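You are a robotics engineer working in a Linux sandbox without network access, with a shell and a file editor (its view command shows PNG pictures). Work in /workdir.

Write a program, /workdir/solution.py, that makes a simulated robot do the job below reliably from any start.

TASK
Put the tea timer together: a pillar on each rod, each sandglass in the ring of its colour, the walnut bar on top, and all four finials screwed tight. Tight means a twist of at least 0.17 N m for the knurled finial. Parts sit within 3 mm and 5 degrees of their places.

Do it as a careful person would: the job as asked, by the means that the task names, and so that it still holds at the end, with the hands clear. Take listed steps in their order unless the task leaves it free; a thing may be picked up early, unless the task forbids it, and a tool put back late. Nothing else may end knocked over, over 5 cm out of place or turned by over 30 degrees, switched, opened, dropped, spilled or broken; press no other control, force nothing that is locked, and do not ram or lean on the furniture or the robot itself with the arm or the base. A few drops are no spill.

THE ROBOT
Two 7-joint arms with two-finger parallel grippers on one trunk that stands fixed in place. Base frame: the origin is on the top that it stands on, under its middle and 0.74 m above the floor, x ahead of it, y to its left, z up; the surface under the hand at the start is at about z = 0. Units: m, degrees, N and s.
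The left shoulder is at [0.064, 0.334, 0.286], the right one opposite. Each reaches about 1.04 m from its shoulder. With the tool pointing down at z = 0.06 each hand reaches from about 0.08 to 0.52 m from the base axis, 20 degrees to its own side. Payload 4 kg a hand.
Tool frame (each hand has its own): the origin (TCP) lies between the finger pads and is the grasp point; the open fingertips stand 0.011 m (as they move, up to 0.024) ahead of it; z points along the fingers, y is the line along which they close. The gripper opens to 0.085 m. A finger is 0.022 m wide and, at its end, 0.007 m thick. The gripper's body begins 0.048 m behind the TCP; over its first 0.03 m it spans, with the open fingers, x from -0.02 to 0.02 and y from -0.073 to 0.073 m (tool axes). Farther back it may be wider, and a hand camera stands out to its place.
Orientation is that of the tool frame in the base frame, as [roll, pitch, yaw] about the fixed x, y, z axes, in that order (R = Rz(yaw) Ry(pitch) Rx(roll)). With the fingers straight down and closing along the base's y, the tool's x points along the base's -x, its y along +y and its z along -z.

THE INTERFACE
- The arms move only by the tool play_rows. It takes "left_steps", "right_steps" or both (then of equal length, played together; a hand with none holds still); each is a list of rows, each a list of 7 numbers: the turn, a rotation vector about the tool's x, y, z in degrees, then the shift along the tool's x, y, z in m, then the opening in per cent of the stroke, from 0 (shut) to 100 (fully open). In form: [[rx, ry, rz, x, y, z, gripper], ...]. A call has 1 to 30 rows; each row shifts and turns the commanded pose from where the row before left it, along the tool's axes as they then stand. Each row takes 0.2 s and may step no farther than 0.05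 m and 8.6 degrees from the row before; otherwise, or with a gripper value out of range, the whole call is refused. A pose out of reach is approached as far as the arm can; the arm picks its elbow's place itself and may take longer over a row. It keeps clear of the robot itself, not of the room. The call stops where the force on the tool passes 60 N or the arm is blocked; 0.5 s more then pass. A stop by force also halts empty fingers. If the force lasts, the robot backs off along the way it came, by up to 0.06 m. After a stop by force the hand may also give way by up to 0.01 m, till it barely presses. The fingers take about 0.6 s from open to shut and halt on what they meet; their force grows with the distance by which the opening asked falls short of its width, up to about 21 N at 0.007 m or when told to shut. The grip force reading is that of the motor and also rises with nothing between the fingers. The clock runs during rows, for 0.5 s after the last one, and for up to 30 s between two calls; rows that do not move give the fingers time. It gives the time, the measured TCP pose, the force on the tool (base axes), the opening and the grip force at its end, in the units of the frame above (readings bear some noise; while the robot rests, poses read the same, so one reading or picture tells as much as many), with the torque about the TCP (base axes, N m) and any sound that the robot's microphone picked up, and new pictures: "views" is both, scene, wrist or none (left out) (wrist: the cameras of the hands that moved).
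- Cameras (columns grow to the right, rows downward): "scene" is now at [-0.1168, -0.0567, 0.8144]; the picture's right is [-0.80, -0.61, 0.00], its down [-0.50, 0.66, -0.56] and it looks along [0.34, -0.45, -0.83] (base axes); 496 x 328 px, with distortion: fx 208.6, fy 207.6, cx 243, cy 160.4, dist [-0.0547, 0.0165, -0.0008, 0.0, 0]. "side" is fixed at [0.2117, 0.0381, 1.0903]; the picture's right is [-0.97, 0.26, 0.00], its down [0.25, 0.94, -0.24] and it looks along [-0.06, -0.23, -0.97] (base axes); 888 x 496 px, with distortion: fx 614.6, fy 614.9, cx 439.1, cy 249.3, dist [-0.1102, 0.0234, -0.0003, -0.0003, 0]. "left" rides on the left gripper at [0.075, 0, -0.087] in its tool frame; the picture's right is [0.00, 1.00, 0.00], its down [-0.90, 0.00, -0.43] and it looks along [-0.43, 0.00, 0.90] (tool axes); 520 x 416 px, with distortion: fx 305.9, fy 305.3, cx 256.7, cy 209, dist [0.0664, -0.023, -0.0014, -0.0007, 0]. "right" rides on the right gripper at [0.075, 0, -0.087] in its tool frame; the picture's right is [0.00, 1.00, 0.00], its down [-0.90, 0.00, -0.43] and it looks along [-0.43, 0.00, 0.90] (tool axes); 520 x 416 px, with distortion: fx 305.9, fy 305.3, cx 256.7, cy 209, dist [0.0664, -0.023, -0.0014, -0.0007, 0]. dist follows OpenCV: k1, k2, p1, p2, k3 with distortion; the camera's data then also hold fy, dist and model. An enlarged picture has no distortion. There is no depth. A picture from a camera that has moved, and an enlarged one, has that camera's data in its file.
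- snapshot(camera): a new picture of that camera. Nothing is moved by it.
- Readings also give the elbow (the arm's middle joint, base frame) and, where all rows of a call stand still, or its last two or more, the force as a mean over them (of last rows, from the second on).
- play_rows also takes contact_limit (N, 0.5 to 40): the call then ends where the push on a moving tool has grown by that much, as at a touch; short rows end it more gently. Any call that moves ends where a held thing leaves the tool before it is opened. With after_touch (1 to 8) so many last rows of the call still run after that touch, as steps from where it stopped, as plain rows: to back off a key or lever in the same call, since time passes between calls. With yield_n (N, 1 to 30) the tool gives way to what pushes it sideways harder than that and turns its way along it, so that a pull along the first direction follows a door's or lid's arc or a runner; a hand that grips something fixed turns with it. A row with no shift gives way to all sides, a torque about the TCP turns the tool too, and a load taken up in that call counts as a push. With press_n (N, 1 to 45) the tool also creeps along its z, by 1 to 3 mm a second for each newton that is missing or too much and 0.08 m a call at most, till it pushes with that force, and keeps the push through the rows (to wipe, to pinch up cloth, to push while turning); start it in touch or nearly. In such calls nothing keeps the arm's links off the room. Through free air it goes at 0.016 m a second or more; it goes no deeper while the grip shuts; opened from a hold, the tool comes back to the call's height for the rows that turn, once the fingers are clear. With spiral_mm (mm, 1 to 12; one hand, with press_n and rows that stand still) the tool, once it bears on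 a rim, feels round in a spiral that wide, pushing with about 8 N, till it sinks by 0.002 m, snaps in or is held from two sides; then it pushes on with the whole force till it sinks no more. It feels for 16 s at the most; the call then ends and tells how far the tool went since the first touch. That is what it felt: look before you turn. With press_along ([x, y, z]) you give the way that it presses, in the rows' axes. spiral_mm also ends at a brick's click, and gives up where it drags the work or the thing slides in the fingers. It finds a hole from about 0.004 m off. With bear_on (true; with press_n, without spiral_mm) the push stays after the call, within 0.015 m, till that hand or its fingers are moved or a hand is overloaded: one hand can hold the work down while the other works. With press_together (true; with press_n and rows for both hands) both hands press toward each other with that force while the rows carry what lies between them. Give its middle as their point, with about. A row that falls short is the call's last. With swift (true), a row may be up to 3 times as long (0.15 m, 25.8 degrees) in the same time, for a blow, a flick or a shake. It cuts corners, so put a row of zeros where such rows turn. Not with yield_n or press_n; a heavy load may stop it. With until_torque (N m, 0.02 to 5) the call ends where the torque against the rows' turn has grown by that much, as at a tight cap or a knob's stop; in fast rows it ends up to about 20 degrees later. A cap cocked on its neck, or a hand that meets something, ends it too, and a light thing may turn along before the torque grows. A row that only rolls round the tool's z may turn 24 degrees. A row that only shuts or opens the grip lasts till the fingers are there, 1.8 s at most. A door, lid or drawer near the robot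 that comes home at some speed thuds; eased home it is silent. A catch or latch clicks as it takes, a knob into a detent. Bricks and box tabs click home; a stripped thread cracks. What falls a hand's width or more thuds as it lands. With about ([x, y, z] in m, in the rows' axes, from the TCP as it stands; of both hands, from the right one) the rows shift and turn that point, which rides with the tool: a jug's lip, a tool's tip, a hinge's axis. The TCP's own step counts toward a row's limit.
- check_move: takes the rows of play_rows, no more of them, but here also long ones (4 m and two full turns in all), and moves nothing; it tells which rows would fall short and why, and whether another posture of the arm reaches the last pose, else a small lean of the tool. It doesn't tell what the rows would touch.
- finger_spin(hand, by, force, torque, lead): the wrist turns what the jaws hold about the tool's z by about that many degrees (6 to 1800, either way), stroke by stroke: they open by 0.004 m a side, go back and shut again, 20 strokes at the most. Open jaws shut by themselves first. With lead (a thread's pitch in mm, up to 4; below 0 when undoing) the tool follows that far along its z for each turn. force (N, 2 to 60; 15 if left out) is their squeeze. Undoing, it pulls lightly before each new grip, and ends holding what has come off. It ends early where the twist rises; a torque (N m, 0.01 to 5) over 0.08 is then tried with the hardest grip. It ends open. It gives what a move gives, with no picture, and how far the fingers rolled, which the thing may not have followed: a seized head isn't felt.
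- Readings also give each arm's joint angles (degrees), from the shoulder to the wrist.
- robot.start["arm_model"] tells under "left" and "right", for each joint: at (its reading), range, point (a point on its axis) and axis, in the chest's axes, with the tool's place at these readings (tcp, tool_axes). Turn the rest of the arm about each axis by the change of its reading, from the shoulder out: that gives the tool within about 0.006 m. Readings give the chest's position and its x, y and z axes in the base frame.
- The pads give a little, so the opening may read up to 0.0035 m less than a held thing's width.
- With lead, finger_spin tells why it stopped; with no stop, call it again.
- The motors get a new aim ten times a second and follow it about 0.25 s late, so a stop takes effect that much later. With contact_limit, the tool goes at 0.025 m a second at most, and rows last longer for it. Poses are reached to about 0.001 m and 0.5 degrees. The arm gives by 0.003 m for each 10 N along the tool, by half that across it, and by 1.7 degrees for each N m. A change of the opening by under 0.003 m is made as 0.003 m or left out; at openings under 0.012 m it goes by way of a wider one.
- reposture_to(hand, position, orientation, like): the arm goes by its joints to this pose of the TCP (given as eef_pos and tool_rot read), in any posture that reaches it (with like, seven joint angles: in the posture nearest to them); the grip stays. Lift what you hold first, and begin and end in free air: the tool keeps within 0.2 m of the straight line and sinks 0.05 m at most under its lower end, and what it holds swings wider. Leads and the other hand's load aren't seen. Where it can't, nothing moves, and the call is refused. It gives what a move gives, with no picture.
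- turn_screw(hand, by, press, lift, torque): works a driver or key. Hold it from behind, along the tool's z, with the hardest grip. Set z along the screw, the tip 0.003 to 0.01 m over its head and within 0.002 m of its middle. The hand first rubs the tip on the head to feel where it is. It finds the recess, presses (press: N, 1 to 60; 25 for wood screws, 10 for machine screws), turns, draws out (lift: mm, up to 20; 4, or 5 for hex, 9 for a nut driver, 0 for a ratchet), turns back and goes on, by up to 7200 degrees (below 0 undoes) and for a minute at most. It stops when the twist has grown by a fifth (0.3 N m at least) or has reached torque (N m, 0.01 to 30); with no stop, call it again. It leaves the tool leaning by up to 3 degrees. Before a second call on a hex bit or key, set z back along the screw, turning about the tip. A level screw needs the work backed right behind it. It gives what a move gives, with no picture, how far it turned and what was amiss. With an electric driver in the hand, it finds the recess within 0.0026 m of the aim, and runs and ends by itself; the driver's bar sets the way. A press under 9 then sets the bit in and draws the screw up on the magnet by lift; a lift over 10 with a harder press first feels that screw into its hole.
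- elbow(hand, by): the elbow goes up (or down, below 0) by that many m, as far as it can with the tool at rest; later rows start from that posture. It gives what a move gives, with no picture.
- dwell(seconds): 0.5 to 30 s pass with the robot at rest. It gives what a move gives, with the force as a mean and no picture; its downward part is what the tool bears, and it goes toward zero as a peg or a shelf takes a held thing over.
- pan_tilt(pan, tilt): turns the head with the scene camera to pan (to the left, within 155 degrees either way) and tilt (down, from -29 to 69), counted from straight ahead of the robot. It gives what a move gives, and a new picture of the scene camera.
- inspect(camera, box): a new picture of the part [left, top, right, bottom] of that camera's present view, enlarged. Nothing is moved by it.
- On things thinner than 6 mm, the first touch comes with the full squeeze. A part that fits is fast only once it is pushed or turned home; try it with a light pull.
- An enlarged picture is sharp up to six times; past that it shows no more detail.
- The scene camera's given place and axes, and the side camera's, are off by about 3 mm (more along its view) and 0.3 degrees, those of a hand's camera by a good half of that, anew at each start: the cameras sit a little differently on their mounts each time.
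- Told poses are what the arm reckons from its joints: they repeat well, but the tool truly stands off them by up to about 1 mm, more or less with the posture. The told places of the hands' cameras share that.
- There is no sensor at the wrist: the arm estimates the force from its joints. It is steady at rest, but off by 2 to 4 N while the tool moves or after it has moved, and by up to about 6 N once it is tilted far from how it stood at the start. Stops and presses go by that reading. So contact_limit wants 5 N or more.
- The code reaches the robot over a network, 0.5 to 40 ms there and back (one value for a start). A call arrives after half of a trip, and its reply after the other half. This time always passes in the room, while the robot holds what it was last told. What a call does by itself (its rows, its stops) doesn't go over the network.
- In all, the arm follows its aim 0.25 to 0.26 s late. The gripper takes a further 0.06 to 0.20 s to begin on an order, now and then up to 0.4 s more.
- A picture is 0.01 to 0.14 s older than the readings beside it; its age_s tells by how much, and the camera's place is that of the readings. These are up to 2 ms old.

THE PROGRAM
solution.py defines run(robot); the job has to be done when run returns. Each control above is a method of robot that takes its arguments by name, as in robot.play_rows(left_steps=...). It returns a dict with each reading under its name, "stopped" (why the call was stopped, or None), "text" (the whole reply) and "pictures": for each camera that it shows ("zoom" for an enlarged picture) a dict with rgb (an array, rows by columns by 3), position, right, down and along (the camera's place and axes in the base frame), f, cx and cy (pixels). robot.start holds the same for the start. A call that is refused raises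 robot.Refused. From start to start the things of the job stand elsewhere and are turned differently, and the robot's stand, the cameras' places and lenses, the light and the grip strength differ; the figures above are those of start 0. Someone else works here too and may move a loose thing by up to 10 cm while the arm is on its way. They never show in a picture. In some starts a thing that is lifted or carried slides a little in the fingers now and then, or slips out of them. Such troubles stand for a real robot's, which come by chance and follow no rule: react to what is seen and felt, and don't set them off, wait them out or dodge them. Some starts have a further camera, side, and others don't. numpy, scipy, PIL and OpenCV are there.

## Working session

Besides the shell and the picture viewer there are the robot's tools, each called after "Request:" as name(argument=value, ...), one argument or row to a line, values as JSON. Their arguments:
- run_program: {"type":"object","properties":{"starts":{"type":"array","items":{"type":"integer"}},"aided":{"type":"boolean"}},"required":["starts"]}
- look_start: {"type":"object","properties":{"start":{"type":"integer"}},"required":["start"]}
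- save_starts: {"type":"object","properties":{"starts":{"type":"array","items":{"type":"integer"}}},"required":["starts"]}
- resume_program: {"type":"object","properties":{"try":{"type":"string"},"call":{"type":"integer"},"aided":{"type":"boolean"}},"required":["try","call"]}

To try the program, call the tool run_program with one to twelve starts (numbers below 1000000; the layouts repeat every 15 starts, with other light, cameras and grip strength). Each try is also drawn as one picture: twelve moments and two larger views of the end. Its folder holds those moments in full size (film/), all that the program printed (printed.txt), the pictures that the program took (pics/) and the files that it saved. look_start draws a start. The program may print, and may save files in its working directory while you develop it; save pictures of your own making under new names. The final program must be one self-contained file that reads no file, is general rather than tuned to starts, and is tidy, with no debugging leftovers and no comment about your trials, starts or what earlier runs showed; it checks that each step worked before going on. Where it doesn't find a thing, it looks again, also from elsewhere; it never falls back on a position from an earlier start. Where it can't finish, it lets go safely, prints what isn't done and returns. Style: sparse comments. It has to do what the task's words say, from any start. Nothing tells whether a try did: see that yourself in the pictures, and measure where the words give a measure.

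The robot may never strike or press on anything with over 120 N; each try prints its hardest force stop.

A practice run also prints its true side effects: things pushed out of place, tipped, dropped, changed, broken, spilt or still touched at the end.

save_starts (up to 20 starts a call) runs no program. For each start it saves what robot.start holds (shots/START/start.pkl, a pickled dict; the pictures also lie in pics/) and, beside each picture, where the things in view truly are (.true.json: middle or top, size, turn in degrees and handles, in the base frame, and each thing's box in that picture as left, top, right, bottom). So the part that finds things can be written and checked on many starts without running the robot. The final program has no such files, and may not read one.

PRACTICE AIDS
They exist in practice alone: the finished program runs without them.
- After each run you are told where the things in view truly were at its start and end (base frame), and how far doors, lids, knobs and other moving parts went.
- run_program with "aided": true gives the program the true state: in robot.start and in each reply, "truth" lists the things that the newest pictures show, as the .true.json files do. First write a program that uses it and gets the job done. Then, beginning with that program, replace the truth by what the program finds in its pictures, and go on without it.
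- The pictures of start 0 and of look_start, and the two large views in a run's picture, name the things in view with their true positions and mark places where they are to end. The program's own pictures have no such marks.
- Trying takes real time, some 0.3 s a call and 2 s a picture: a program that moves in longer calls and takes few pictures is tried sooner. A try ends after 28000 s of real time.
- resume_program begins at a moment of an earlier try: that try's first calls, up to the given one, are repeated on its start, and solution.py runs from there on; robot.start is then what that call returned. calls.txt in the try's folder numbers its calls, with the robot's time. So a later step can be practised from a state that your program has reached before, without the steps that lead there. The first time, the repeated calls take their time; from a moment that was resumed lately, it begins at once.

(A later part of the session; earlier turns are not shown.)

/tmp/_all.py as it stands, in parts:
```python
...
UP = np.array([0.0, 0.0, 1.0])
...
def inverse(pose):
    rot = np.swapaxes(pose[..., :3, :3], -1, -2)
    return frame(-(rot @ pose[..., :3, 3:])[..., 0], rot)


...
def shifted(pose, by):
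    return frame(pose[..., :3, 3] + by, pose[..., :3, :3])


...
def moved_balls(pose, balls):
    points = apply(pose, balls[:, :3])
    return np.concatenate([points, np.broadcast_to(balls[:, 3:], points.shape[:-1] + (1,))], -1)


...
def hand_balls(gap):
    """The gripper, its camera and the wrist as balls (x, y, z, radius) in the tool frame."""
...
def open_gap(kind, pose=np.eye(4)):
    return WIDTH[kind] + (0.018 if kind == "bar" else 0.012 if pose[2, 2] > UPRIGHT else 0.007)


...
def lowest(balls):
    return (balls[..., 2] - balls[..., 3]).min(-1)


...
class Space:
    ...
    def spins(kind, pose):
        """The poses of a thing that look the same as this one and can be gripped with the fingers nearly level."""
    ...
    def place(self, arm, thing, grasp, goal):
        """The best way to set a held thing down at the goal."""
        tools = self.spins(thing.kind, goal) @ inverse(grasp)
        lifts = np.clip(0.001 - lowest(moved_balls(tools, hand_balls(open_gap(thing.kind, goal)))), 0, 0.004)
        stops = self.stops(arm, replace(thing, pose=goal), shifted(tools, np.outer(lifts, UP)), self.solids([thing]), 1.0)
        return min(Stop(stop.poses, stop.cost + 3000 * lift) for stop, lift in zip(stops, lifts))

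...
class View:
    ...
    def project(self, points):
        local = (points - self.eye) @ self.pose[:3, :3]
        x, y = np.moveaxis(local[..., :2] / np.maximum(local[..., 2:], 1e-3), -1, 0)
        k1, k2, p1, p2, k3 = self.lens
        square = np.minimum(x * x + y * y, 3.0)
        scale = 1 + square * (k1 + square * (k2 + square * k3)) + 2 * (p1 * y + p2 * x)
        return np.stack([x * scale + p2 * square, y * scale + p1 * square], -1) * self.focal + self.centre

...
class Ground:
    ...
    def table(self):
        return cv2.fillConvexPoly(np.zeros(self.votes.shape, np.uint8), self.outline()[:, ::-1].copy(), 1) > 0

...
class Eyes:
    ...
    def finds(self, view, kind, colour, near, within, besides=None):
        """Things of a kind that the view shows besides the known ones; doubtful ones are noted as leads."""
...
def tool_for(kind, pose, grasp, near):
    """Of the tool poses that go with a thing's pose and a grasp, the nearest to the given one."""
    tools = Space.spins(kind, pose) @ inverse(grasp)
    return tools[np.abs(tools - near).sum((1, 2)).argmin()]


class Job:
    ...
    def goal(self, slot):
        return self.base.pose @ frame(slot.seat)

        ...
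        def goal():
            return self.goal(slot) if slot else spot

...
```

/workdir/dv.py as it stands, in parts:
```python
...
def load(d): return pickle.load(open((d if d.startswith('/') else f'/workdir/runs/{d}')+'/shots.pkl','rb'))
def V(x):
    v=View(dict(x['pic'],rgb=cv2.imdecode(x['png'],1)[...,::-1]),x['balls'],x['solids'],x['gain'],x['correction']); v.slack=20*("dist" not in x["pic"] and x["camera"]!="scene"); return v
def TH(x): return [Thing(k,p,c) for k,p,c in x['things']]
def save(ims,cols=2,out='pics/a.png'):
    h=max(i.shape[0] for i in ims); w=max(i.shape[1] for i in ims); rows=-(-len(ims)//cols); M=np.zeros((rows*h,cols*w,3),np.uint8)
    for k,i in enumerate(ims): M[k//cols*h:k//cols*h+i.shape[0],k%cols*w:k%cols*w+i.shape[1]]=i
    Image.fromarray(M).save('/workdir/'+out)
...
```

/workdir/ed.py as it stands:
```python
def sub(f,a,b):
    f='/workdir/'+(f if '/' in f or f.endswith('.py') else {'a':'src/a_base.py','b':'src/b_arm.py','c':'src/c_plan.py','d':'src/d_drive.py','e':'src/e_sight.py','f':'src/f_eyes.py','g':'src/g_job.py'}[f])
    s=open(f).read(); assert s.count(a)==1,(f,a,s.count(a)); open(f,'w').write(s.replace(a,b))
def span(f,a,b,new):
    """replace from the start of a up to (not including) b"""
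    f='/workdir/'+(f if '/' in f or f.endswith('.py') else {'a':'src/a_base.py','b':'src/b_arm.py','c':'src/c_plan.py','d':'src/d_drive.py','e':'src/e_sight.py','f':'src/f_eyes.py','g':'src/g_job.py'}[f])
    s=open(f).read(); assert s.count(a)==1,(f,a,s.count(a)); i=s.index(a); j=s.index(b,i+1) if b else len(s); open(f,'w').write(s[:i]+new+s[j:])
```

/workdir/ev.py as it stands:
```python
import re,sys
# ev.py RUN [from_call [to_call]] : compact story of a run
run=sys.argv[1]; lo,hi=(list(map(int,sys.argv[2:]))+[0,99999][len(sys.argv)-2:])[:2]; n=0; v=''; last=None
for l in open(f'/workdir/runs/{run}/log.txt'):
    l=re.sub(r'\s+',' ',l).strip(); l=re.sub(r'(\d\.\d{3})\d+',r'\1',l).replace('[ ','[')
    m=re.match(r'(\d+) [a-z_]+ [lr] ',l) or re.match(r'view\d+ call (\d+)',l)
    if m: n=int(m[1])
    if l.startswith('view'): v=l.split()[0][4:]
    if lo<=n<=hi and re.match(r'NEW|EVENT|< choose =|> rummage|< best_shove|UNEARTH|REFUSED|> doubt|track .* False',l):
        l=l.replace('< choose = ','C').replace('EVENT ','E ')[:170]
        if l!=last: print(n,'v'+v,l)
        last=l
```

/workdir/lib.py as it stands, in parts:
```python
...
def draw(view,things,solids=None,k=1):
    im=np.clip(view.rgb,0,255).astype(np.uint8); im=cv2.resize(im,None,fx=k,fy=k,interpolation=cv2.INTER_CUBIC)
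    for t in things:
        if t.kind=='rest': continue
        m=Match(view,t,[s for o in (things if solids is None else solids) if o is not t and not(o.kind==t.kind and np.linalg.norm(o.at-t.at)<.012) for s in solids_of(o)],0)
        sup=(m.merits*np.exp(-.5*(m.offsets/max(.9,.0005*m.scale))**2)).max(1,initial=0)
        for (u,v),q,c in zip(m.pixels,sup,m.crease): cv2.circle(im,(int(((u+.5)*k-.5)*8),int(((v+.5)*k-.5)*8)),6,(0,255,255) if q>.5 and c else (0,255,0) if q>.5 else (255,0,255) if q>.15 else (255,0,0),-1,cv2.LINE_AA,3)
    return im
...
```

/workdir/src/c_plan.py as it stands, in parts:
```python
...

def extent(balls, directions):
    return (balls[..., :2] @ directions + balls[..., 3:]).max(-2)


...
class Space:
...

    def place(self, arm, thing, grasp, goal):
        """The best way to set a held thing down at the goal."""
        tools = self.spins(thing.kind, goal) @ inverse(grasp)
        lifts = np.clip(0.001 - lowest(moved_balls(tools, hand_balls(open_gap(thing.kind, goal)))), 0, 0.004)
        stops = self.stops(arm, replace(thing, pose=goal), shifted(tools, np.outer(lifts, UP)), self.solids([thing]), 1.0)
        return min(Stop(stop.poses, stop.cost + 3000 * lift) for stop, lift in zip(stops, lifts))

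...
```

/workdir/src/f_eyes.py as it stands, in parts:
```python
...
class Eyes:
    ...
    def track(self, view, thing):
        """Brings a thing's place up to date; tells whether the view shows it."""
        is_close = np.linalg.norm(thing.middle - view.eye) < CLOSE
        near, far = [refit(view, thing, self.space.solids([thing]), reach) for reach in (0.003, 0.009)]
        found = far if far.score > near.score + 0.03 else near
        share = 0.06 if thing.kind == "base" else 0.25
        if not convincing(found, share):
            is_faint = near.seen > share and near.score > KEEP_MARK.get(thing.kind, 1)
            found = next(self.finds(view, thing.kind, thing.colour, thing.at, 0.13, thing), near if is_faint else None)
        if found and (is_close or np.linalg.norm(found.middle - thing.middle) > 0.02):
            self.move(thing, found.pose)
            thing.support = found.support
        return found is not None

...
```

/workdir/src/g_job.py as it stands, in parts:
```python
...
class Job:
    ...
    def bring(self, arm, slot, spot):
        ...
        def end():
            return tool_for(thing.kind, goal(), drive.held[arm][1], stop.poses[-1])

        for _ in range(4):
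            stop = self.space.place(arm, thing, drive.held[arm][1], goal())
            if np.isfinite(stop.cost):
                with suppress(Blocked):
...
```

```bash
cd /workdir && python3 ev.py 032_start140 | grep -n -i -E "finial" | grep -v "^.*NEW" | cut -c1-175 | head -70
```

```text
55:395 v111 track finial False sc 0.25/1.00 at [0.396 -0.578 0. ] d [0. 0. 0.] tilt 0.0
75:672 v188 C(<finial [0.396 -0.580 0. ] tilt 0.0 yaw 0.0 sc 0.83/1.00>, plan(right,cost 1.6,lean 0), slot(finial,0.09), None) [3.1s]
76:685 v191 E INJECT finial 0.9 [0.31 -0.37 0.19]
77:685 v191 E Trouble the finial slipped out of the fingers
79:705 v198 UNEARTH finial [196, 197, 198] [0.314 -0.373 0. ] no sc 0.39 tilt 120 true [0.347, -0.468, 0.013] tilt 0 yaw -9.0 err [-87. 166. 17.]
80:707 v199 UNEARTH finial [196, 197, 198, 199] [0.314 -0.373 0. ] no sc 0.37 tilt 20 true [0.347, -0.468, 0.013] tilt 0 yaw -9.0 err [-81. 161. 29.]
82:714 v202 UNEARTH finial [200, 201, 202] [0.251 -0.308 0. ] no sc 0.62 tilt 0 true [0.347, -0.468, 0.013] tilt 0 yaw -9.0 err [0. 0. 1.]
83:718 v203 UNEARTH finial [200, 201, 202, 203] [0.251 -0.308 0. ] no sc 0.60 tilt 0 true [0.347, -0.468, 0.013] tilt 0 yaw -9.0 err [0. 0. 1.]
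85:724 v206 UNEARTH finial [204, 205, 206] [0.521 -0.338 0. ] no sc 0.39 tilt 2 true [0.441, -0.456, 0.013] tilt 0 yaw -29.0 err [7. 3. 13.]
86:726 v207 UNEARTH finial [204, 205, 206, 207] [0.521 -0.338 0. ] no sc 0.64 tilt 1 true [0.441, -0.456, 0.013] tilt 0 yaw -29.0 err [0. -1. 1.]
88:732 v210 UNEARTH finial [208, 209, 210] [0.201 -0.089 -0. ] no sc 0.14 tilt 105 true [0.347, -0.468, 0.013] tilt 0 yaw -9.0 err [-167. 369. 29.]
89:735 v211 UNEARTH finial [208, 209, 210, 211] [0.201 -0.089 -0. ] no sc 0.27 tilt 92 true [0.347, -0.468, 0.013] tilt 0 yaw -9.0 err [-139. 233. 92.]
92:744 v215 UNEARTH finial [213, 214, 215] [0.62 -0.579 0.013] YES sc 0.76 tilt 0 true [0.62, -0.577, 0.013] tilt 0 yaw 120.0 err [-1. -1. 0.]
93:744 v215 C(<finial [0.441 -0.456 0. ] tilt 0.0 yaw -0.0 sc 0.68/1.00>, plan(right,cost 1.8,lean 0), slot(finial,0.09), None) [2.4s]
94:770 v224 C(<finial [0.347 -0.468 -0. ] tilt 0.0 yaw -0.0 sc 0.68/1.00>, plan(right,cost 1.8,lean 10), slot(finial,0.03), None) [1.4s]
95:785 v227 E INJECT finial 0.87 [0.28 -0.33 0.2 ]
96:785 v227 E Trouble the finial slipped out of the fingers
98:808 v234 UNEARTH finial [232, 233, 234] [0.273 -0.33 0. ] no sc 0.56 tilt 1 true [0.314, -0.371, 0.141] tilt 0 yaw 0.0 err [1. -1. 1.]
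99:810 v235 UNEARTH finial [232, 233, 234, 235] [0.273 -0.33 0. ] no sc 0.55 tilt 1 true [0.314, -0.371, 0.141] tilt 0 yaw 0.0 err [1. -1. 1.]
101:816 v238 UNEARTH finial [236, 237, 238] [0.521 -0.338 0. ] no sc 0.13 tilt 112 true [0.62, -0.577, 0.013] tilt 0 yaw 120.0 err [55. 241. 124.]
102:818 v239 UNEARTH finial [236, 237, 238, 239] [0.521 -0.338 0. ] no sc 0.17 tilt 89 true [0.314, -0.371, 0.141] tilt 0 yaw 0.0 err [157. -56. 7.]
104:824 v242 UNEARTH finial [240, 241, 242] [0.201 -0.089 -0. ] no sc 0.16 tilt 108 true [0.282, -0.342, 0.136] tilt 0 yaw 5.0 err [-138. 191. -105.]
105:826 v243 UNEARTH finial [240, 241, 242, 243] [0.201 -0.089 -0. ] no sc 0.19 tilt 91 true [0.282, -0.342, 0.136] tilt 0 yaw 5.0 err [-65. 114. -25.]
113:850 v251 UNEARTH finial [249, 250, 251] [0.53 -0.6 0. ] no sc 0.30 tilt 7 true [0.62, -0.577, 0.013] tilt 0 yaw 120.0 err [-5. -3. 25.]
114:854 v252 UNEARTH finial [249, 250, 251, 252] [0.53 -0.6 0. ] no sc 0.70 tilt 1 true [0.62, -0.577, 0.013] tilt 0 yaw 120.0 err [-1. -1. 1.]
116:864 v255 UNEARTH finial [253, 254, 255] [-0.02 0.2 -0. ] no sc 0.32 tilt 46 true [0.282, -0.342, 0.136] tilt 0 yaw 5.0 err [-451. 685. -115.]
117:872 v256 UNEARTH finial [253, 254, 255, 256] [-0.02 0.2 -0. ] no sc 0.31 tilt 47 true [0.282, -0.342, 0.136] tilt 0 yaw 5.0 err [-451. 684. -115.]
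120:880 v259 UNEARTH finial [257, 258, 259] [0.05 -0.39 0. ] no sc 0.22 tilt 106 true [0.325, -0.543, 0.013] tilt 0 yaw -53.0 err [-177. 62. 31.]
121:882 v260 UNEARTH finial [257, 258, 259, 260] [0.05 -0.39 0. ] no sc 0.40 tilt 12 true [0.282, -0.342, 0.136] tilt 0 yaw 5.0 err [-90. 94. -93.]
123:918 v263 UNEARTH finial [261, 262, 263] [-0.2 0.29 -0. ] no sc 0.25 tilt 96 true [0.282, -0.342, 0.136] tilt 0 yaw 5.0 err [-347. 616. -121.]
125:947 v270 UNEARTH finial [268, 269, 270] [0.273 -0.33 0. ] no sc 0.52 tilt 1 true [0.314, -0.371, 0.141] tilt 0 yaw 0.0 err [1. -1. 1.]
126:949 v271 UNEARTH finial [268, 269, 270, 271] [0.273 -0.33 0. ] no sc 0.53 tilt 1 true [0.314, -0.371, 0.141] tilt 0 yaw 0.0 err [1. -1. 1.]
128:955 v274 UNEARTH finial [272, 273, 274] [0.521 -0.338 0. ] no None true [0.314, -0.371, 0.141] tilt 0 yaw 0.0 err [207. 33. -141.]
129:957 v275 UNEARTH finial [272, 273, 274, 275] [0.521 -0.338 0. ] no sc 0.28 tilt 90 true [0.314, -0.371, 0.141] tilt 0 yaw 0.0 err [54. -16. -41.]
131:963 v278 UNEARTH finial [276, 277, 278] [0.201 -0.089 -0. ] no sc 0.17 tilt 112 true [0.282, -0.342, 0.136] tilt 0 yaw 5.0 err [-138. 190. -104.]
132:965 v279 UNEARTH finial [276, 277, 278, 279] [0.201 -0.089 -0. ] no sc 0.28 tilt 92 true [0.282, -0.342, 0.136] tilt 0 yaw 5.0 err [-72. 109. -31.]
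140:993 v286 UNEARTH finial [284, 285, 286] [-0.15 0.05 -0. ] no sc 0.20 tilt 108 true [0.282, -0.342, 0.136] tilt 0 yaw 5.0 err [-291. 524. -32.]
141:999 v287 UNEARTH finial [284, 285, 286, 287] [-0.15 0.05 -0. ] no sc 0.32 tilt 105 true [0.282, -0.342, 0.136] tilt 0 yaw 5.0 err [-286. 550. -101.]
144:1010 v290 UNEARTH finial [288, 289, 290] [0.51 0.07 0. ] no sc 0.29 tilt 53 true [0.282, -0.342, 0.136] tilt 0 yaw 5.0 err [228. 442. -129.]
145:1012 v291 UNEARTH finial [288, 289, 290, 291] [0.51 0.07 0. ] no sc 0.26 tilt 133 true [0.282, -0.342, 0.136] tilt 0 yaw 5.0 err [329. 337. -145.]
147:1018 v294 UNEARTH finial [292, 293, 294] [0.26 -0.59 0. ] no sc 0.32 tilt 122 true [0.325, -0.543, 0.013] tilt 0 yaw -53.0 err [72. -198. -9.]
148:1020 v295 UNEARTH finial [292, 293, 294, 295] [0.26 -0.59 0. ] no sc 0.32 tilt 122 true [0.325, -0.543, 0.013] tilt 0 yaw -53.0 err [72. -199. -11.]
150:1026 v298 UNEARTH finial [296, 297, 298] [0.05 -0.39 0. ] no sc 0.21 tilt 116 true [0.282, -0.342, 0.136] tilt 0 yaw 5.0 err [-129. 108. -78.]
151:1028 v299 UNEARTH finial [296, 297, 298, 299] [0.05 -0.39 0. ] no sc 0.43 tilt 8 true [0.282, -0.342, 0.136] tilt 0 yaw 5.0 err [-90. 94. -95.]
153:1035 v302 UNEARTH finial [300, 301, 302] [-0.14 0.29 -0. ] no sc 0.27 tilt 77 true [0.282, -0.342, 0.136] tilt 0 yaw 5.0 err [-433. 700. -119.]
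154:1046 v303 UNEARTH finial [300, 301, 302, 303] [-0.14 0.29 -0. ] no sc 0.28 tilt 81 true [0.282, -0.342, 0.136] tilt 0 yaw 5.0 err [-432. 698. -117.]
155:1046 v303 C(<finial [0.325 -0.543 0. ] tilt 0.0 yaw 0.0 sc 0.77/1.00>, plan(right,cost 1.8,lean 10), slot(finial,0.03), None)
156:1064 v305 E INJECT finial lift [0.33 -0.54 0.19]
157:1064 v305 E Trouble the finial slipped out of the fingers
159:1084 v312 UNEARTH finial [310, 311, 312] [0.465 -0.625 0.013] YES sc 0.70 tilt 90 true [0.46, -0.618, 0.013] tilt 90 yaw -119.0 err [0. -1. -0.]
160:1087 v313 UNEARTH finial [310, 311, 312, 313] [0.465 -0.625 0.013] no sc 0.41 tilt 95 true [0.46, -0.618, 0.013] tilt 90 yaw -119.0 err [2. -6. 4.]
162:1093 v316 UNEARTH finial [314, 315, 316] [0.324 -0.542 0. ] no sc 0.73 tilt 91 true [0.46, -0.618, 0.013] tilt 90 yaw -119.0 err [0. -2. -1.]
163:1095 v317 UNEARTH finial [314, 315, 316, 317] [0.324 -0.542 0. ] no sc 0.71 tilt 90 true [0.46, -0.618, 0.013] tilt 90 yaw -119.0 err [-0. -2. -0.]
165:1102 v320 UNEARTH finial [318, 319, 320] [0.252 -0.308 0. ] YES sc 0.54 tilt 0 true [0.282, -0.342, 0.136] tilt 0 yaw 5.0 err [-1. -1. 0.]
166:1102 v320 C(<finial [0.471 -0.626 0.012] tilt 90.0 yaw 61.5 sc 0.70/1.00>, plan(right,cost 3.8,lean 10), None, [0.387 -0.150 0.012]) [8.7s]
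167:1127 v327 E moved finial [0.387 -0.151 0.013] [-0.006 0.009 -0.013]
168:1127 v327 C(<finial [0.381 -0.141 -0. ] tilt 0.0 yaw -0.0 sc 0.70/1.00>, plan(right,cost 1.8,lean 10), slot(finial,-0.03), None) [3.0s]
169:1138 v330 E gauge finial False [0. 0. 0.] [0. 0. 0.]
170:1138 v330 E Trouble the finial does not sit in the fingers as it should
171:1141 v331 E gauge finial False [0. 0. 0.] [0. 0. 0.]
173:1168 v341 UNEARTH finial [339, 340, 341] [0.382 -0.146 0.013] YES sc 0.58 tilt 90 true [0.381, -0.139, 0.013] tilt 90 yaw -152.0 err [0. -1. -0.]
174:1168 v341 C(<finial [0.387 -0.151 0.012] tilt 90.0 yaw -151.6 sc 0.58/1.00>, plan(left,cost 5.9,lean 60), slot(finial,-0.09), None) [5.3s]
175:1186 v344 E gauge finial True [-3.2 0.8 5.4] [0. 0. -0.]
176:1198 v346 E gauge finial True [2.4 -0.2 -5.2] [-1. -0. 0.]
177:1211 v352 C(<finial [0.619 -0.578 -0. ] tilt 0.0 yaw -8.5 sc 0.76/1.00>, plan(right,cost 4.3,lean 20), slot(finial,-0.03), None) [2.1s]
178:1237 v361 C(<finial [0.280 -0.343 0.123 ] tilt 0.0 yaw -12.0 sc 0.54/0.67>, plan(right,cost 6.1,lean 20), slot(finial,0.03), None) [1.4s]
```

```bash
cd /workdir && cp -r src src_032 && python3 - <<'E'
from ed import *
sub('f','''            found = next(self.finds(view, thing.kind, thing.colour, thing.at, 0.13, thing), near if is_faint else None)
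''','''            others = self.finds(view, thing.kind, thing.colour, thing.at, 0.13, thing) if thing.upright else iter(())
            found = next(others, near if is_faint else None)
''')
sub('c','''def extent(balls''','''def lift_for(tools, gap):
    """How far tool poses have to be raised for the fingers to stay off the table."""
    return np.maximum(0.001 - lowest(moved_balls(tools, hand_balls(gap))), 0)


def extent(balls''')
sub('c','''    def place(self, arm, thing, grasp, goal):
        """The best way to set a held thing down at the goal."""
        tools = self.spins(thing.kind, goal) @ inverse(grasp)
        lifts = np.clip(0.001 - lowest(moved_balls(tools, hand_balls(open_gap(thing.kind, goal)))), 0, 0.004)
''','''    def place(self, arm, thing, grasp, goal, within=0.004):
        """The best way to set a held thing down at the goal, or just over it if the fingers stand out below it."""
        tools = self.spins(thing.kind, goal) @ inverse(grasp)
        lifts = np.minimum(lift_for(tools, open_gap(thing.kind, goal)), within)
''')
sub('g','''            return tool_for(thing.kind, goal(), drive.held[arm][1], stop.poses[-1])

        for _ in range(4):
            stop = self.space.place(arm, thing, drive.held[arm][1], goal())
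''','''            tool = tool_for(thing.kind, goal(), drive.held[arm][1], stop.poses[-1])
            return shifted(tool, lift_for(tool, open_gap(thing.kind, goal())) * UP)

        for _ in range(4):
            stop = self.space.place(arm, thing, drive.held[arm][1], goal(), 0.015)
''')
E
python3 ev.py 032_start142 | grep -v NEW | cut -c1-175 | grep -n -B22 -m1 GIVEUP; echo; python3 ev.py 032_start145 | grep -v NEW | cut -c1-175 | grep -n -B22 -m1 GIVEUP
```

```text
142-1032 v304 UNEARTH finial [302, 303, 304] [-0.1 0.31 -0. ] no sc 0.27 tilt 120 true [0.23, -0.286, 0.141] tilt 0 yaw -21.0 err [-381. 648. -123.]
143-1041 v305 UNEARTH finial [302, 303, 304, 305] [-0.1 0.31 -0. ] no sc 0.29 tilt 75 true [0.23, -0.286, 0.141] tilt 0 yaw -21.0 err [-382. 640. -120.]
144-1041 v305 > rummage([-0.379 0.595 0.013 ], 4)
145-1041 v305 > rummage([0.63 -0.47 0. ], 4)
146-1050 v308 UNEARTH finial [306, 307, 308] [0.63 -0.47 0. ] no sc 0.26 tilt 73 true [0.548, -0.676, 0.013] tilt 90 yaw 162.0 err [114. 94. 1.]
147-1052 v309 UNEARTH finial [306, 307, 308, 309] [0.63 -0.47 0. ] no sc 0.24 tilt 122 true [0.548, -0.676, 0.013] tilt 90 yaw 162.0 err [205. 194. -14.]
148-1052 v309 > rummage([0.35 -0.38 0. ], 4)
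149-1058 v312 UNEARTH finial [310, 311, 312] [0.35 -0.38 0. ] no sc 0.24 tilt 11 true [0.293, -0.338, 0.135] tilt 90 yaw 63.0 err [-20. 4. 10.]
150-1060 v313 UNEARTH finial [310, 311, 312, 313] [0.35 -0.38 0. ] YES sc 0.58 tilt 90 true [0.293, -0.338, 0.135] tilt 90 yaw 63.0 err [-0. -1. 1.]
151-1060 v313 C(<finial [0.281 -0.332 0.135] tilt 90.0 yaw -116.1 sc 0.58/0.59>, plan(right,cost 10.2,lean 60), slot(finial,0.09), None) [8.0s]
152-1090 v322 C(<finial [0.251 -0.313 0.140] tilt 122.0 yaw -21.8 sc 0.57/1.00>, plan(left,cost 10.2,lean 55), None, [0.389 -0.268 0.012]) [7.5s]
153-1106 v325 E gauge finial False [0. 0. 0.] [0. 0. 0.]
154-1106 v325 E Trouble the finial does not sit in the fingers as it should
155-1106 v325 E Trouble the finial could not be brought over its place
156-1112 v326 E gauge finial True [-3.5 0.7 4.6] [-0. -3. -0.]
157-1114 v327 E gauge finial False [0. 0. 0.] [0. 0. 0.]
158-1120 v328 E gauge finial True [3.5 -0. -3.6] [0. 3. -0.]
159-1123 v329 track finial False sc 0.30/1.00 at [0.389 -0.268 0.012] d [0. 0. 0.] tilt 90.0
160-1123 v329 > doubt(<finial [0.389 -0.268 0.012] tilt 90.0 yaw 137.5 sc 0.57/1.00>, view329)
161-1138 v334 > rummage([0.385 -0.262 0.013 ], 4)
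162-1146 v337 UNEARTH finial [335, 336, 337] [0.385 -0.262 0.013] YES sc 0.62 tilt 90 true [0.382, -0.262, 0.013] tilt 90 yaw -132.0 err [-0. -0. -0.]
163-1146 v337 C(<finial [0.391 -0.271 0.012] tilt 90.0 yaw 47.7 sc 0.62/1.00>, plan(left,cost 5.8,lean 60), slot(finial,-0.09), None) [3.7s]
164:1179 v346 E GIVEUP no way was found to bring a finial to its place
```

```bash
cd /workdir && cat runs/032_start142/printed.txt | cut -c1-300; python3 ev.py 032_start142 | grep -v NEW | cut -c1-175 | grep -E "INJECT fin|0\.457|0\.75|YES|rummage|GIVE" | tail -50; echo; python3 ev.py 032_start145 | grep -v NEW | cut -c1-175 | grep -E "INJECT fin|0\.548|YES|GIVE|shove" | tail -30
```

```text
DROPS p p p p f f f
Not done: finial
calls 1331 cpu 1193 

823 v243 > rummage([0.250 -0.307 0. ], 4)
832 v247 > rummage([0.503 -0.335 0. ], 4)
841 v251 > rummage([0.160 -0.114 -0. ], 4)
850 v255 > rummage([-0.026 0.257 0.013 ], 4)
872 v259 > rummage([0.31 -0.68 0. ], 1)
879 v260 > rummage([-0.11 0. -0. ], 1)
881 v261 > rummage([-0.15 0. -0. ], 1)
885 v262 > rummage([0. -0.33 0. ], 4)
898 v266 > rummage([-0.23 0.08 -0. ], 4)
915 v270 > rummage([-0.484 0.679 0.013 ], 4)
915 v270 > rummage([0.4 -0.35 0. ], 4)
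923 v274 > rummage([0.29 -0.41 0. ], 4)
933 v278 > rummage([0.34 -0.33 0. ], 4)
954 v284 E INJECT finial lift [0.2 -0.49 0.19]
968 v288 > rummage([0.204 -0.473 0.013 ], 4)
976 v291 UNEARTH finial [289, 290, 291] [0.204 -0.474 0.013] YES sc 0.67 tilt 90 true [0.205, -0.462, 0.013] tilt 90 yaw -25.0 err [-1. 1. -0.]
978 v292 > rummage([0.250 -0.307 0. ], 4)
987 v296 > rummage([0.503 -0.335 0. ], 4)
996 v300 > rummage([0.159 -0.115 -0. ], 4)
1006 v304 > rummage([-0.01 -0.33 -0. ], 1)
1008 v305 > rummage([-0.25 -0.12 -0. ], 1)
1010 v306 > rummage([-0.1 0.01 -0. ], 1)
1012 v307 > rummage([0.5 0.08 0. ], 1)
1014 v308 > rummage([0.05 -0.39 0. ], 4)
1022 v312 > rummage([-0.07 0.17 -0. ], 4)
1031 v316 > rummage([0.29 0.24 0. ], 4)
1039 v320 > rummage([-0.22 0.19 -0. ], 4)
1073 v324 > rummage([-0.379 0.588 0.013 ], 4)
1073 v324 > rummage([0.28 -0.41 0. ], 4)
1098 v332 > rummage([0.192 -0.482 0. ], 4)
1106 v336 > rummage([0.250 -0.307 0. ], 4)
1115 v340 UNEARTH finial [337, 338, 339, 340] [0.25 -0.307 0. ] YES sc 0.44 tilt 0 true [0.272, -0.329, 0.141] tilt 0 yaw -1.0 err [-10. 25. -99.]
1186 v361 > rummage([0.262 -0.302 0. ], 4)
1198 v365 UNEARTH finial [362, 363, 364, 365] [0.262 -0.303 0. ] YES sc 0.42 tilt 122 true [0.188, -0.244, 0.141] tilt 0 yaw 105.0 err [-24. 21. -107.]
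1217 v371 > rummage([0.164 -0.223 0. ], 4)
1230 v375 > rummage([0.158 -0.114 -0. ], 4)
1238 v379 > rummage([0.251 -0.307 0. ], 4)
1248 v383 > rummage([0.503 -0.335 0. ], 4)
1258 v387 > rummage([-0.11 0.01 -0. ], 1)
1261 v388 > rummage([-0.15 0.01 -0. ], 1)
1264 v389 > rummage([-0.12 0.09 -0. ], 1)
1267 v390 > rummage([0.24 0.2 0. ], 1)
1269 v391 > rummage([-0.27 0.12 -0. ], 4)
1290 v395 > rummage([-0.482 0.676 0.013 ], 4)
1290 v395 > rummage([0.24 0.33 0. ], 4)
1304 v399 > rummage([0.29 -0.67 0. ], 4)
1315 v402 UNEARTH finial [400, 401, 402] [0.29 -0.67 0. ] no sc 0.34 tilt 132 true [0.457, -0.753, 0.013] tilt 90 yaw -106.0 err [-29. -15. -13.]
1317 v403 UNEARTH finial [400, 401, 402, 403] [0.29 -0.67 0. ] no sc 0.27 tilt 89 true [0.457, -0.753, 0.013] tilt 90 yaw -106.0 err [-183. 124. 118.]
1317 v403 > rummage([-0.06 0.01 -0. ], 4)
1326 v407 > rummage([-0.02 0.48 -0. ], 4)

66 v18 UNEARTH pillar [16, 17, 18] [0.225 -0.052 0. ] YES sc 0.68 tilt 90 true [0.215, -0.091, 0.039] tilt 90 yaw -13.0 err [-1. 0. 1.]
141 v38 UNEARTH pillar [36, 37, 38] [0.149 -0.349 0.008] YES sc 0.62 tilt 90 true [0.15, -0.348, 0.008] tilt 90 yaw 5.0 err [-0. -0. -0.]
240 v64 UNEARTH pillar [62, 63, 64] [0.387 -0.161 0. ] YES sc 0.66 tilt 90 true [0.365, -0.048, 0.008] tilt 90 yaw 13.0 err [-1. -0. -0.]
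295 v82 UNEARTH pillar [80, 81, 82] [0.543 -0.434 0. ] YES sc 0.64 tilt 90 true [0.498, -0.416, 0.035] tilt 90 yaw 179.0 err [-1. 0. -0.]
367 v103 UNEARTH pillar [101, 102, 103] [0.194 -0.193 0. ] YES sc 0.57 tilt 90 true [0.188, -0.211, 0.031] tilt 90 yaw -130.0 err [0. -0. 1.]
554 v158 UNEARTH yellow sandglass [156, 157, 158] [0.324 -0.232 0.014] YES sc 0.71 tilt 90 true [0.325, -0.233, 0.014] tilt 90 yaw 138.0 err [-1. -0. -0.]
698 v199 E INJECT finial 0.95 [0.27 -0.33 0.19]
826 v240 UNEARTH finial [237, 238, 239, 240] [0.13 -0.23 0. ] YES sc 0.40 tilt 90 true [0.294, -0.34, 0.135] tilt 90 yaw 61.0 err [-43. 38. -101.]
867 v252 E INJECT finial 1.0 [0.27 -0.33 0.19]
887 v259 UNEARTH finial [257, 258, 259] [0.272 -0.329 0. ] YES sc 0.52 tilt 90 true [0.295, -0.339, 0.135] tilt 90 yaw 61.0 err [-1. -0. 1.]
901 v262 E INJECT finial 0.71 [0.32 -0.37 0.19]
923 v270 UNEARTH finial [267, 268, 269, 270] [0.315 -0.372 0. ] YES sc 0.57 tilt 122 true [0.243, -0.308, 0.133] tilt 122 yaw 132.0 err [-1. 0. 1.]
935 v272 E INJECT finial lift [0.3 -0.34 0.2 ]
972 v287 UNEARTH finial [285, 286, 287] [0.543 -0.434 0. ] no sc 0.23 tilt 122 true [0.548, -0.676, 0.013] tilt 90 yaw 162.0 err [105. 99. -6.]
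974 v288 UNEARTH finial [285, 286, 287, 288] [0.543 -0.434 0. ] no sc 0.23 tilt 119 true [0.548, -0.676, 0.013] tilt 90 yaw 162.0 err [118. 113. -5.]
1050 v308 UNEARTH finial [306, 307, 308] [0.63 -0.47 0. ] no sc 0.26 tilt 73 true [0.548, -0.676, 0.013] tilt 90 yaw 162.0 err [114. 94. 1.]
1052 v309 UNEARTH finial [306, 307, 308, 309] [0.63 -0.47 0. ] no sc 0.24 tilt 122 true [0.548, -0.676, 0.013] tilt 90 yaw 162.0 err [205. 194. -14.]
1060 v313 UNEARTH finial [310, 311, 312, 313] [0.35 -0.38 0. ] YES sc 0.58 tilt 90 true [0.293, -0.338, 0.135] tilt 90 yaw 63.0 err [-0. -1. 1.]
1146 v337 UNEARTH finial [335, 336, 337] [0.385 -0.262 0.013] YES sc 0.62 tilt 90 true [0.382, -0.262, 0.013] tilt 90 yaw -132.0 err [-0. -0. -0.]
1179 v346 E GIVEUP no way was found to bring a finial to its place
```

```bash
cd /workdir && cat t50.py; python3 - <<'E'
from dv import *
for r in ('032_start142','032_start145'):
    S=load(r); print(r,len(S),[(i,x['camera']) for i,x in enumerate(S) if x['camera'] in('side','scene')][-4:])
E
python3 ev.py 032_start145 1146 1200 | cut -c1-170
```

```text
from dv import *
ims=[]
for a in sys.argv[1:]:
    r,i=a.split(':'); x=load(r)[int(i)]; v=V(x); im=np.clip(v.rgb,0,255).astype(np.uint8)
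    if im.shape[1]>520: im=cv2.resize(im,None,fx=520/im.shape[1],fy=520/im.shape[1],interpolation=cv2.INTER_AREA)
    ims.append(cv2.putText(np.ascontiguousarray(im),a,(4,14),0,.45,(255,255,0),1))
save(ims,min(3,len(ims)))
032_start142 410 [(358, 'side'), (359, 'scene'), (368, 'side'), (369, 'scene')]
032_start145 347 [(273, 'side'), (274, 'scene'), (331, 'side'), (332, 'scene')]
1146 v337 UNEARTH finial [335, 336, 337] [0.385 -0.262 0.013] YES sc 0.62 tilt 90 true [0.382, -0.262, 0.013] tilt 90 yaw -132.0 err [-0. -0. -0.]
1146 v337 C(<finial [0.391 -0.271 0.012] tilt 90.0 yaw 47.7 sc 0.62/1.00>, plan(left,cost 5.8,lean 60), slot(finial,-0.09), None) [3.7s]
1179 v346 E GIVEUP no way was found to bring a finial to its place
```

```bash
cd /workdir && python3 - <<'E'
from dv import *
ims=[]
for r,ks,p in (('032_start142',(368,369),(0.457,-0.753,.013)),('032_start145',(331,332),(0.548,-0.676,.013))):
    S=load(r)
    for k in ks:
        v=V(S[k]); im=np.ascontiguousarray(draw(v,TH(S[k]))); u=v.project(np.array(p)); cv2.circle(im,tuple(int(a) for a in u),22,(255,0,255),1)
        ims.append(cv2.resize(im,None,fx=800/im.shape[1],fy=800/im.shape[1],interpolation=cv2.INTER_AREA))
    print([(k,np.round(P[:3,3],3),round(P[2,2],2)) for k,P,c in S[-1]['things'] if k=='finial'])
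save(ims,2)
E
```

```text
[('finial', array([ 0.315, -0.371,  0.129]), np.float64(1.0)), ('finial', array([ 0.272, -0.328,  0.129]), np.float64(1.0)), ('finial', array([ 0.188, -0.243,  0.129]), np.float64(1.0))]
[('finial', array([ 0.23 , -0.286,  0.129]), np.float64(1.0)), ('finial', array([ 0.249, -0.289,  0.034]), np.float64(0.0)), ('finial', array([ 0.314, -0.371,  0.129]), np.float64(1.0)), ('finial', array([ 0.187, -0.243,  0.129]), np.float64(1.0))]
```

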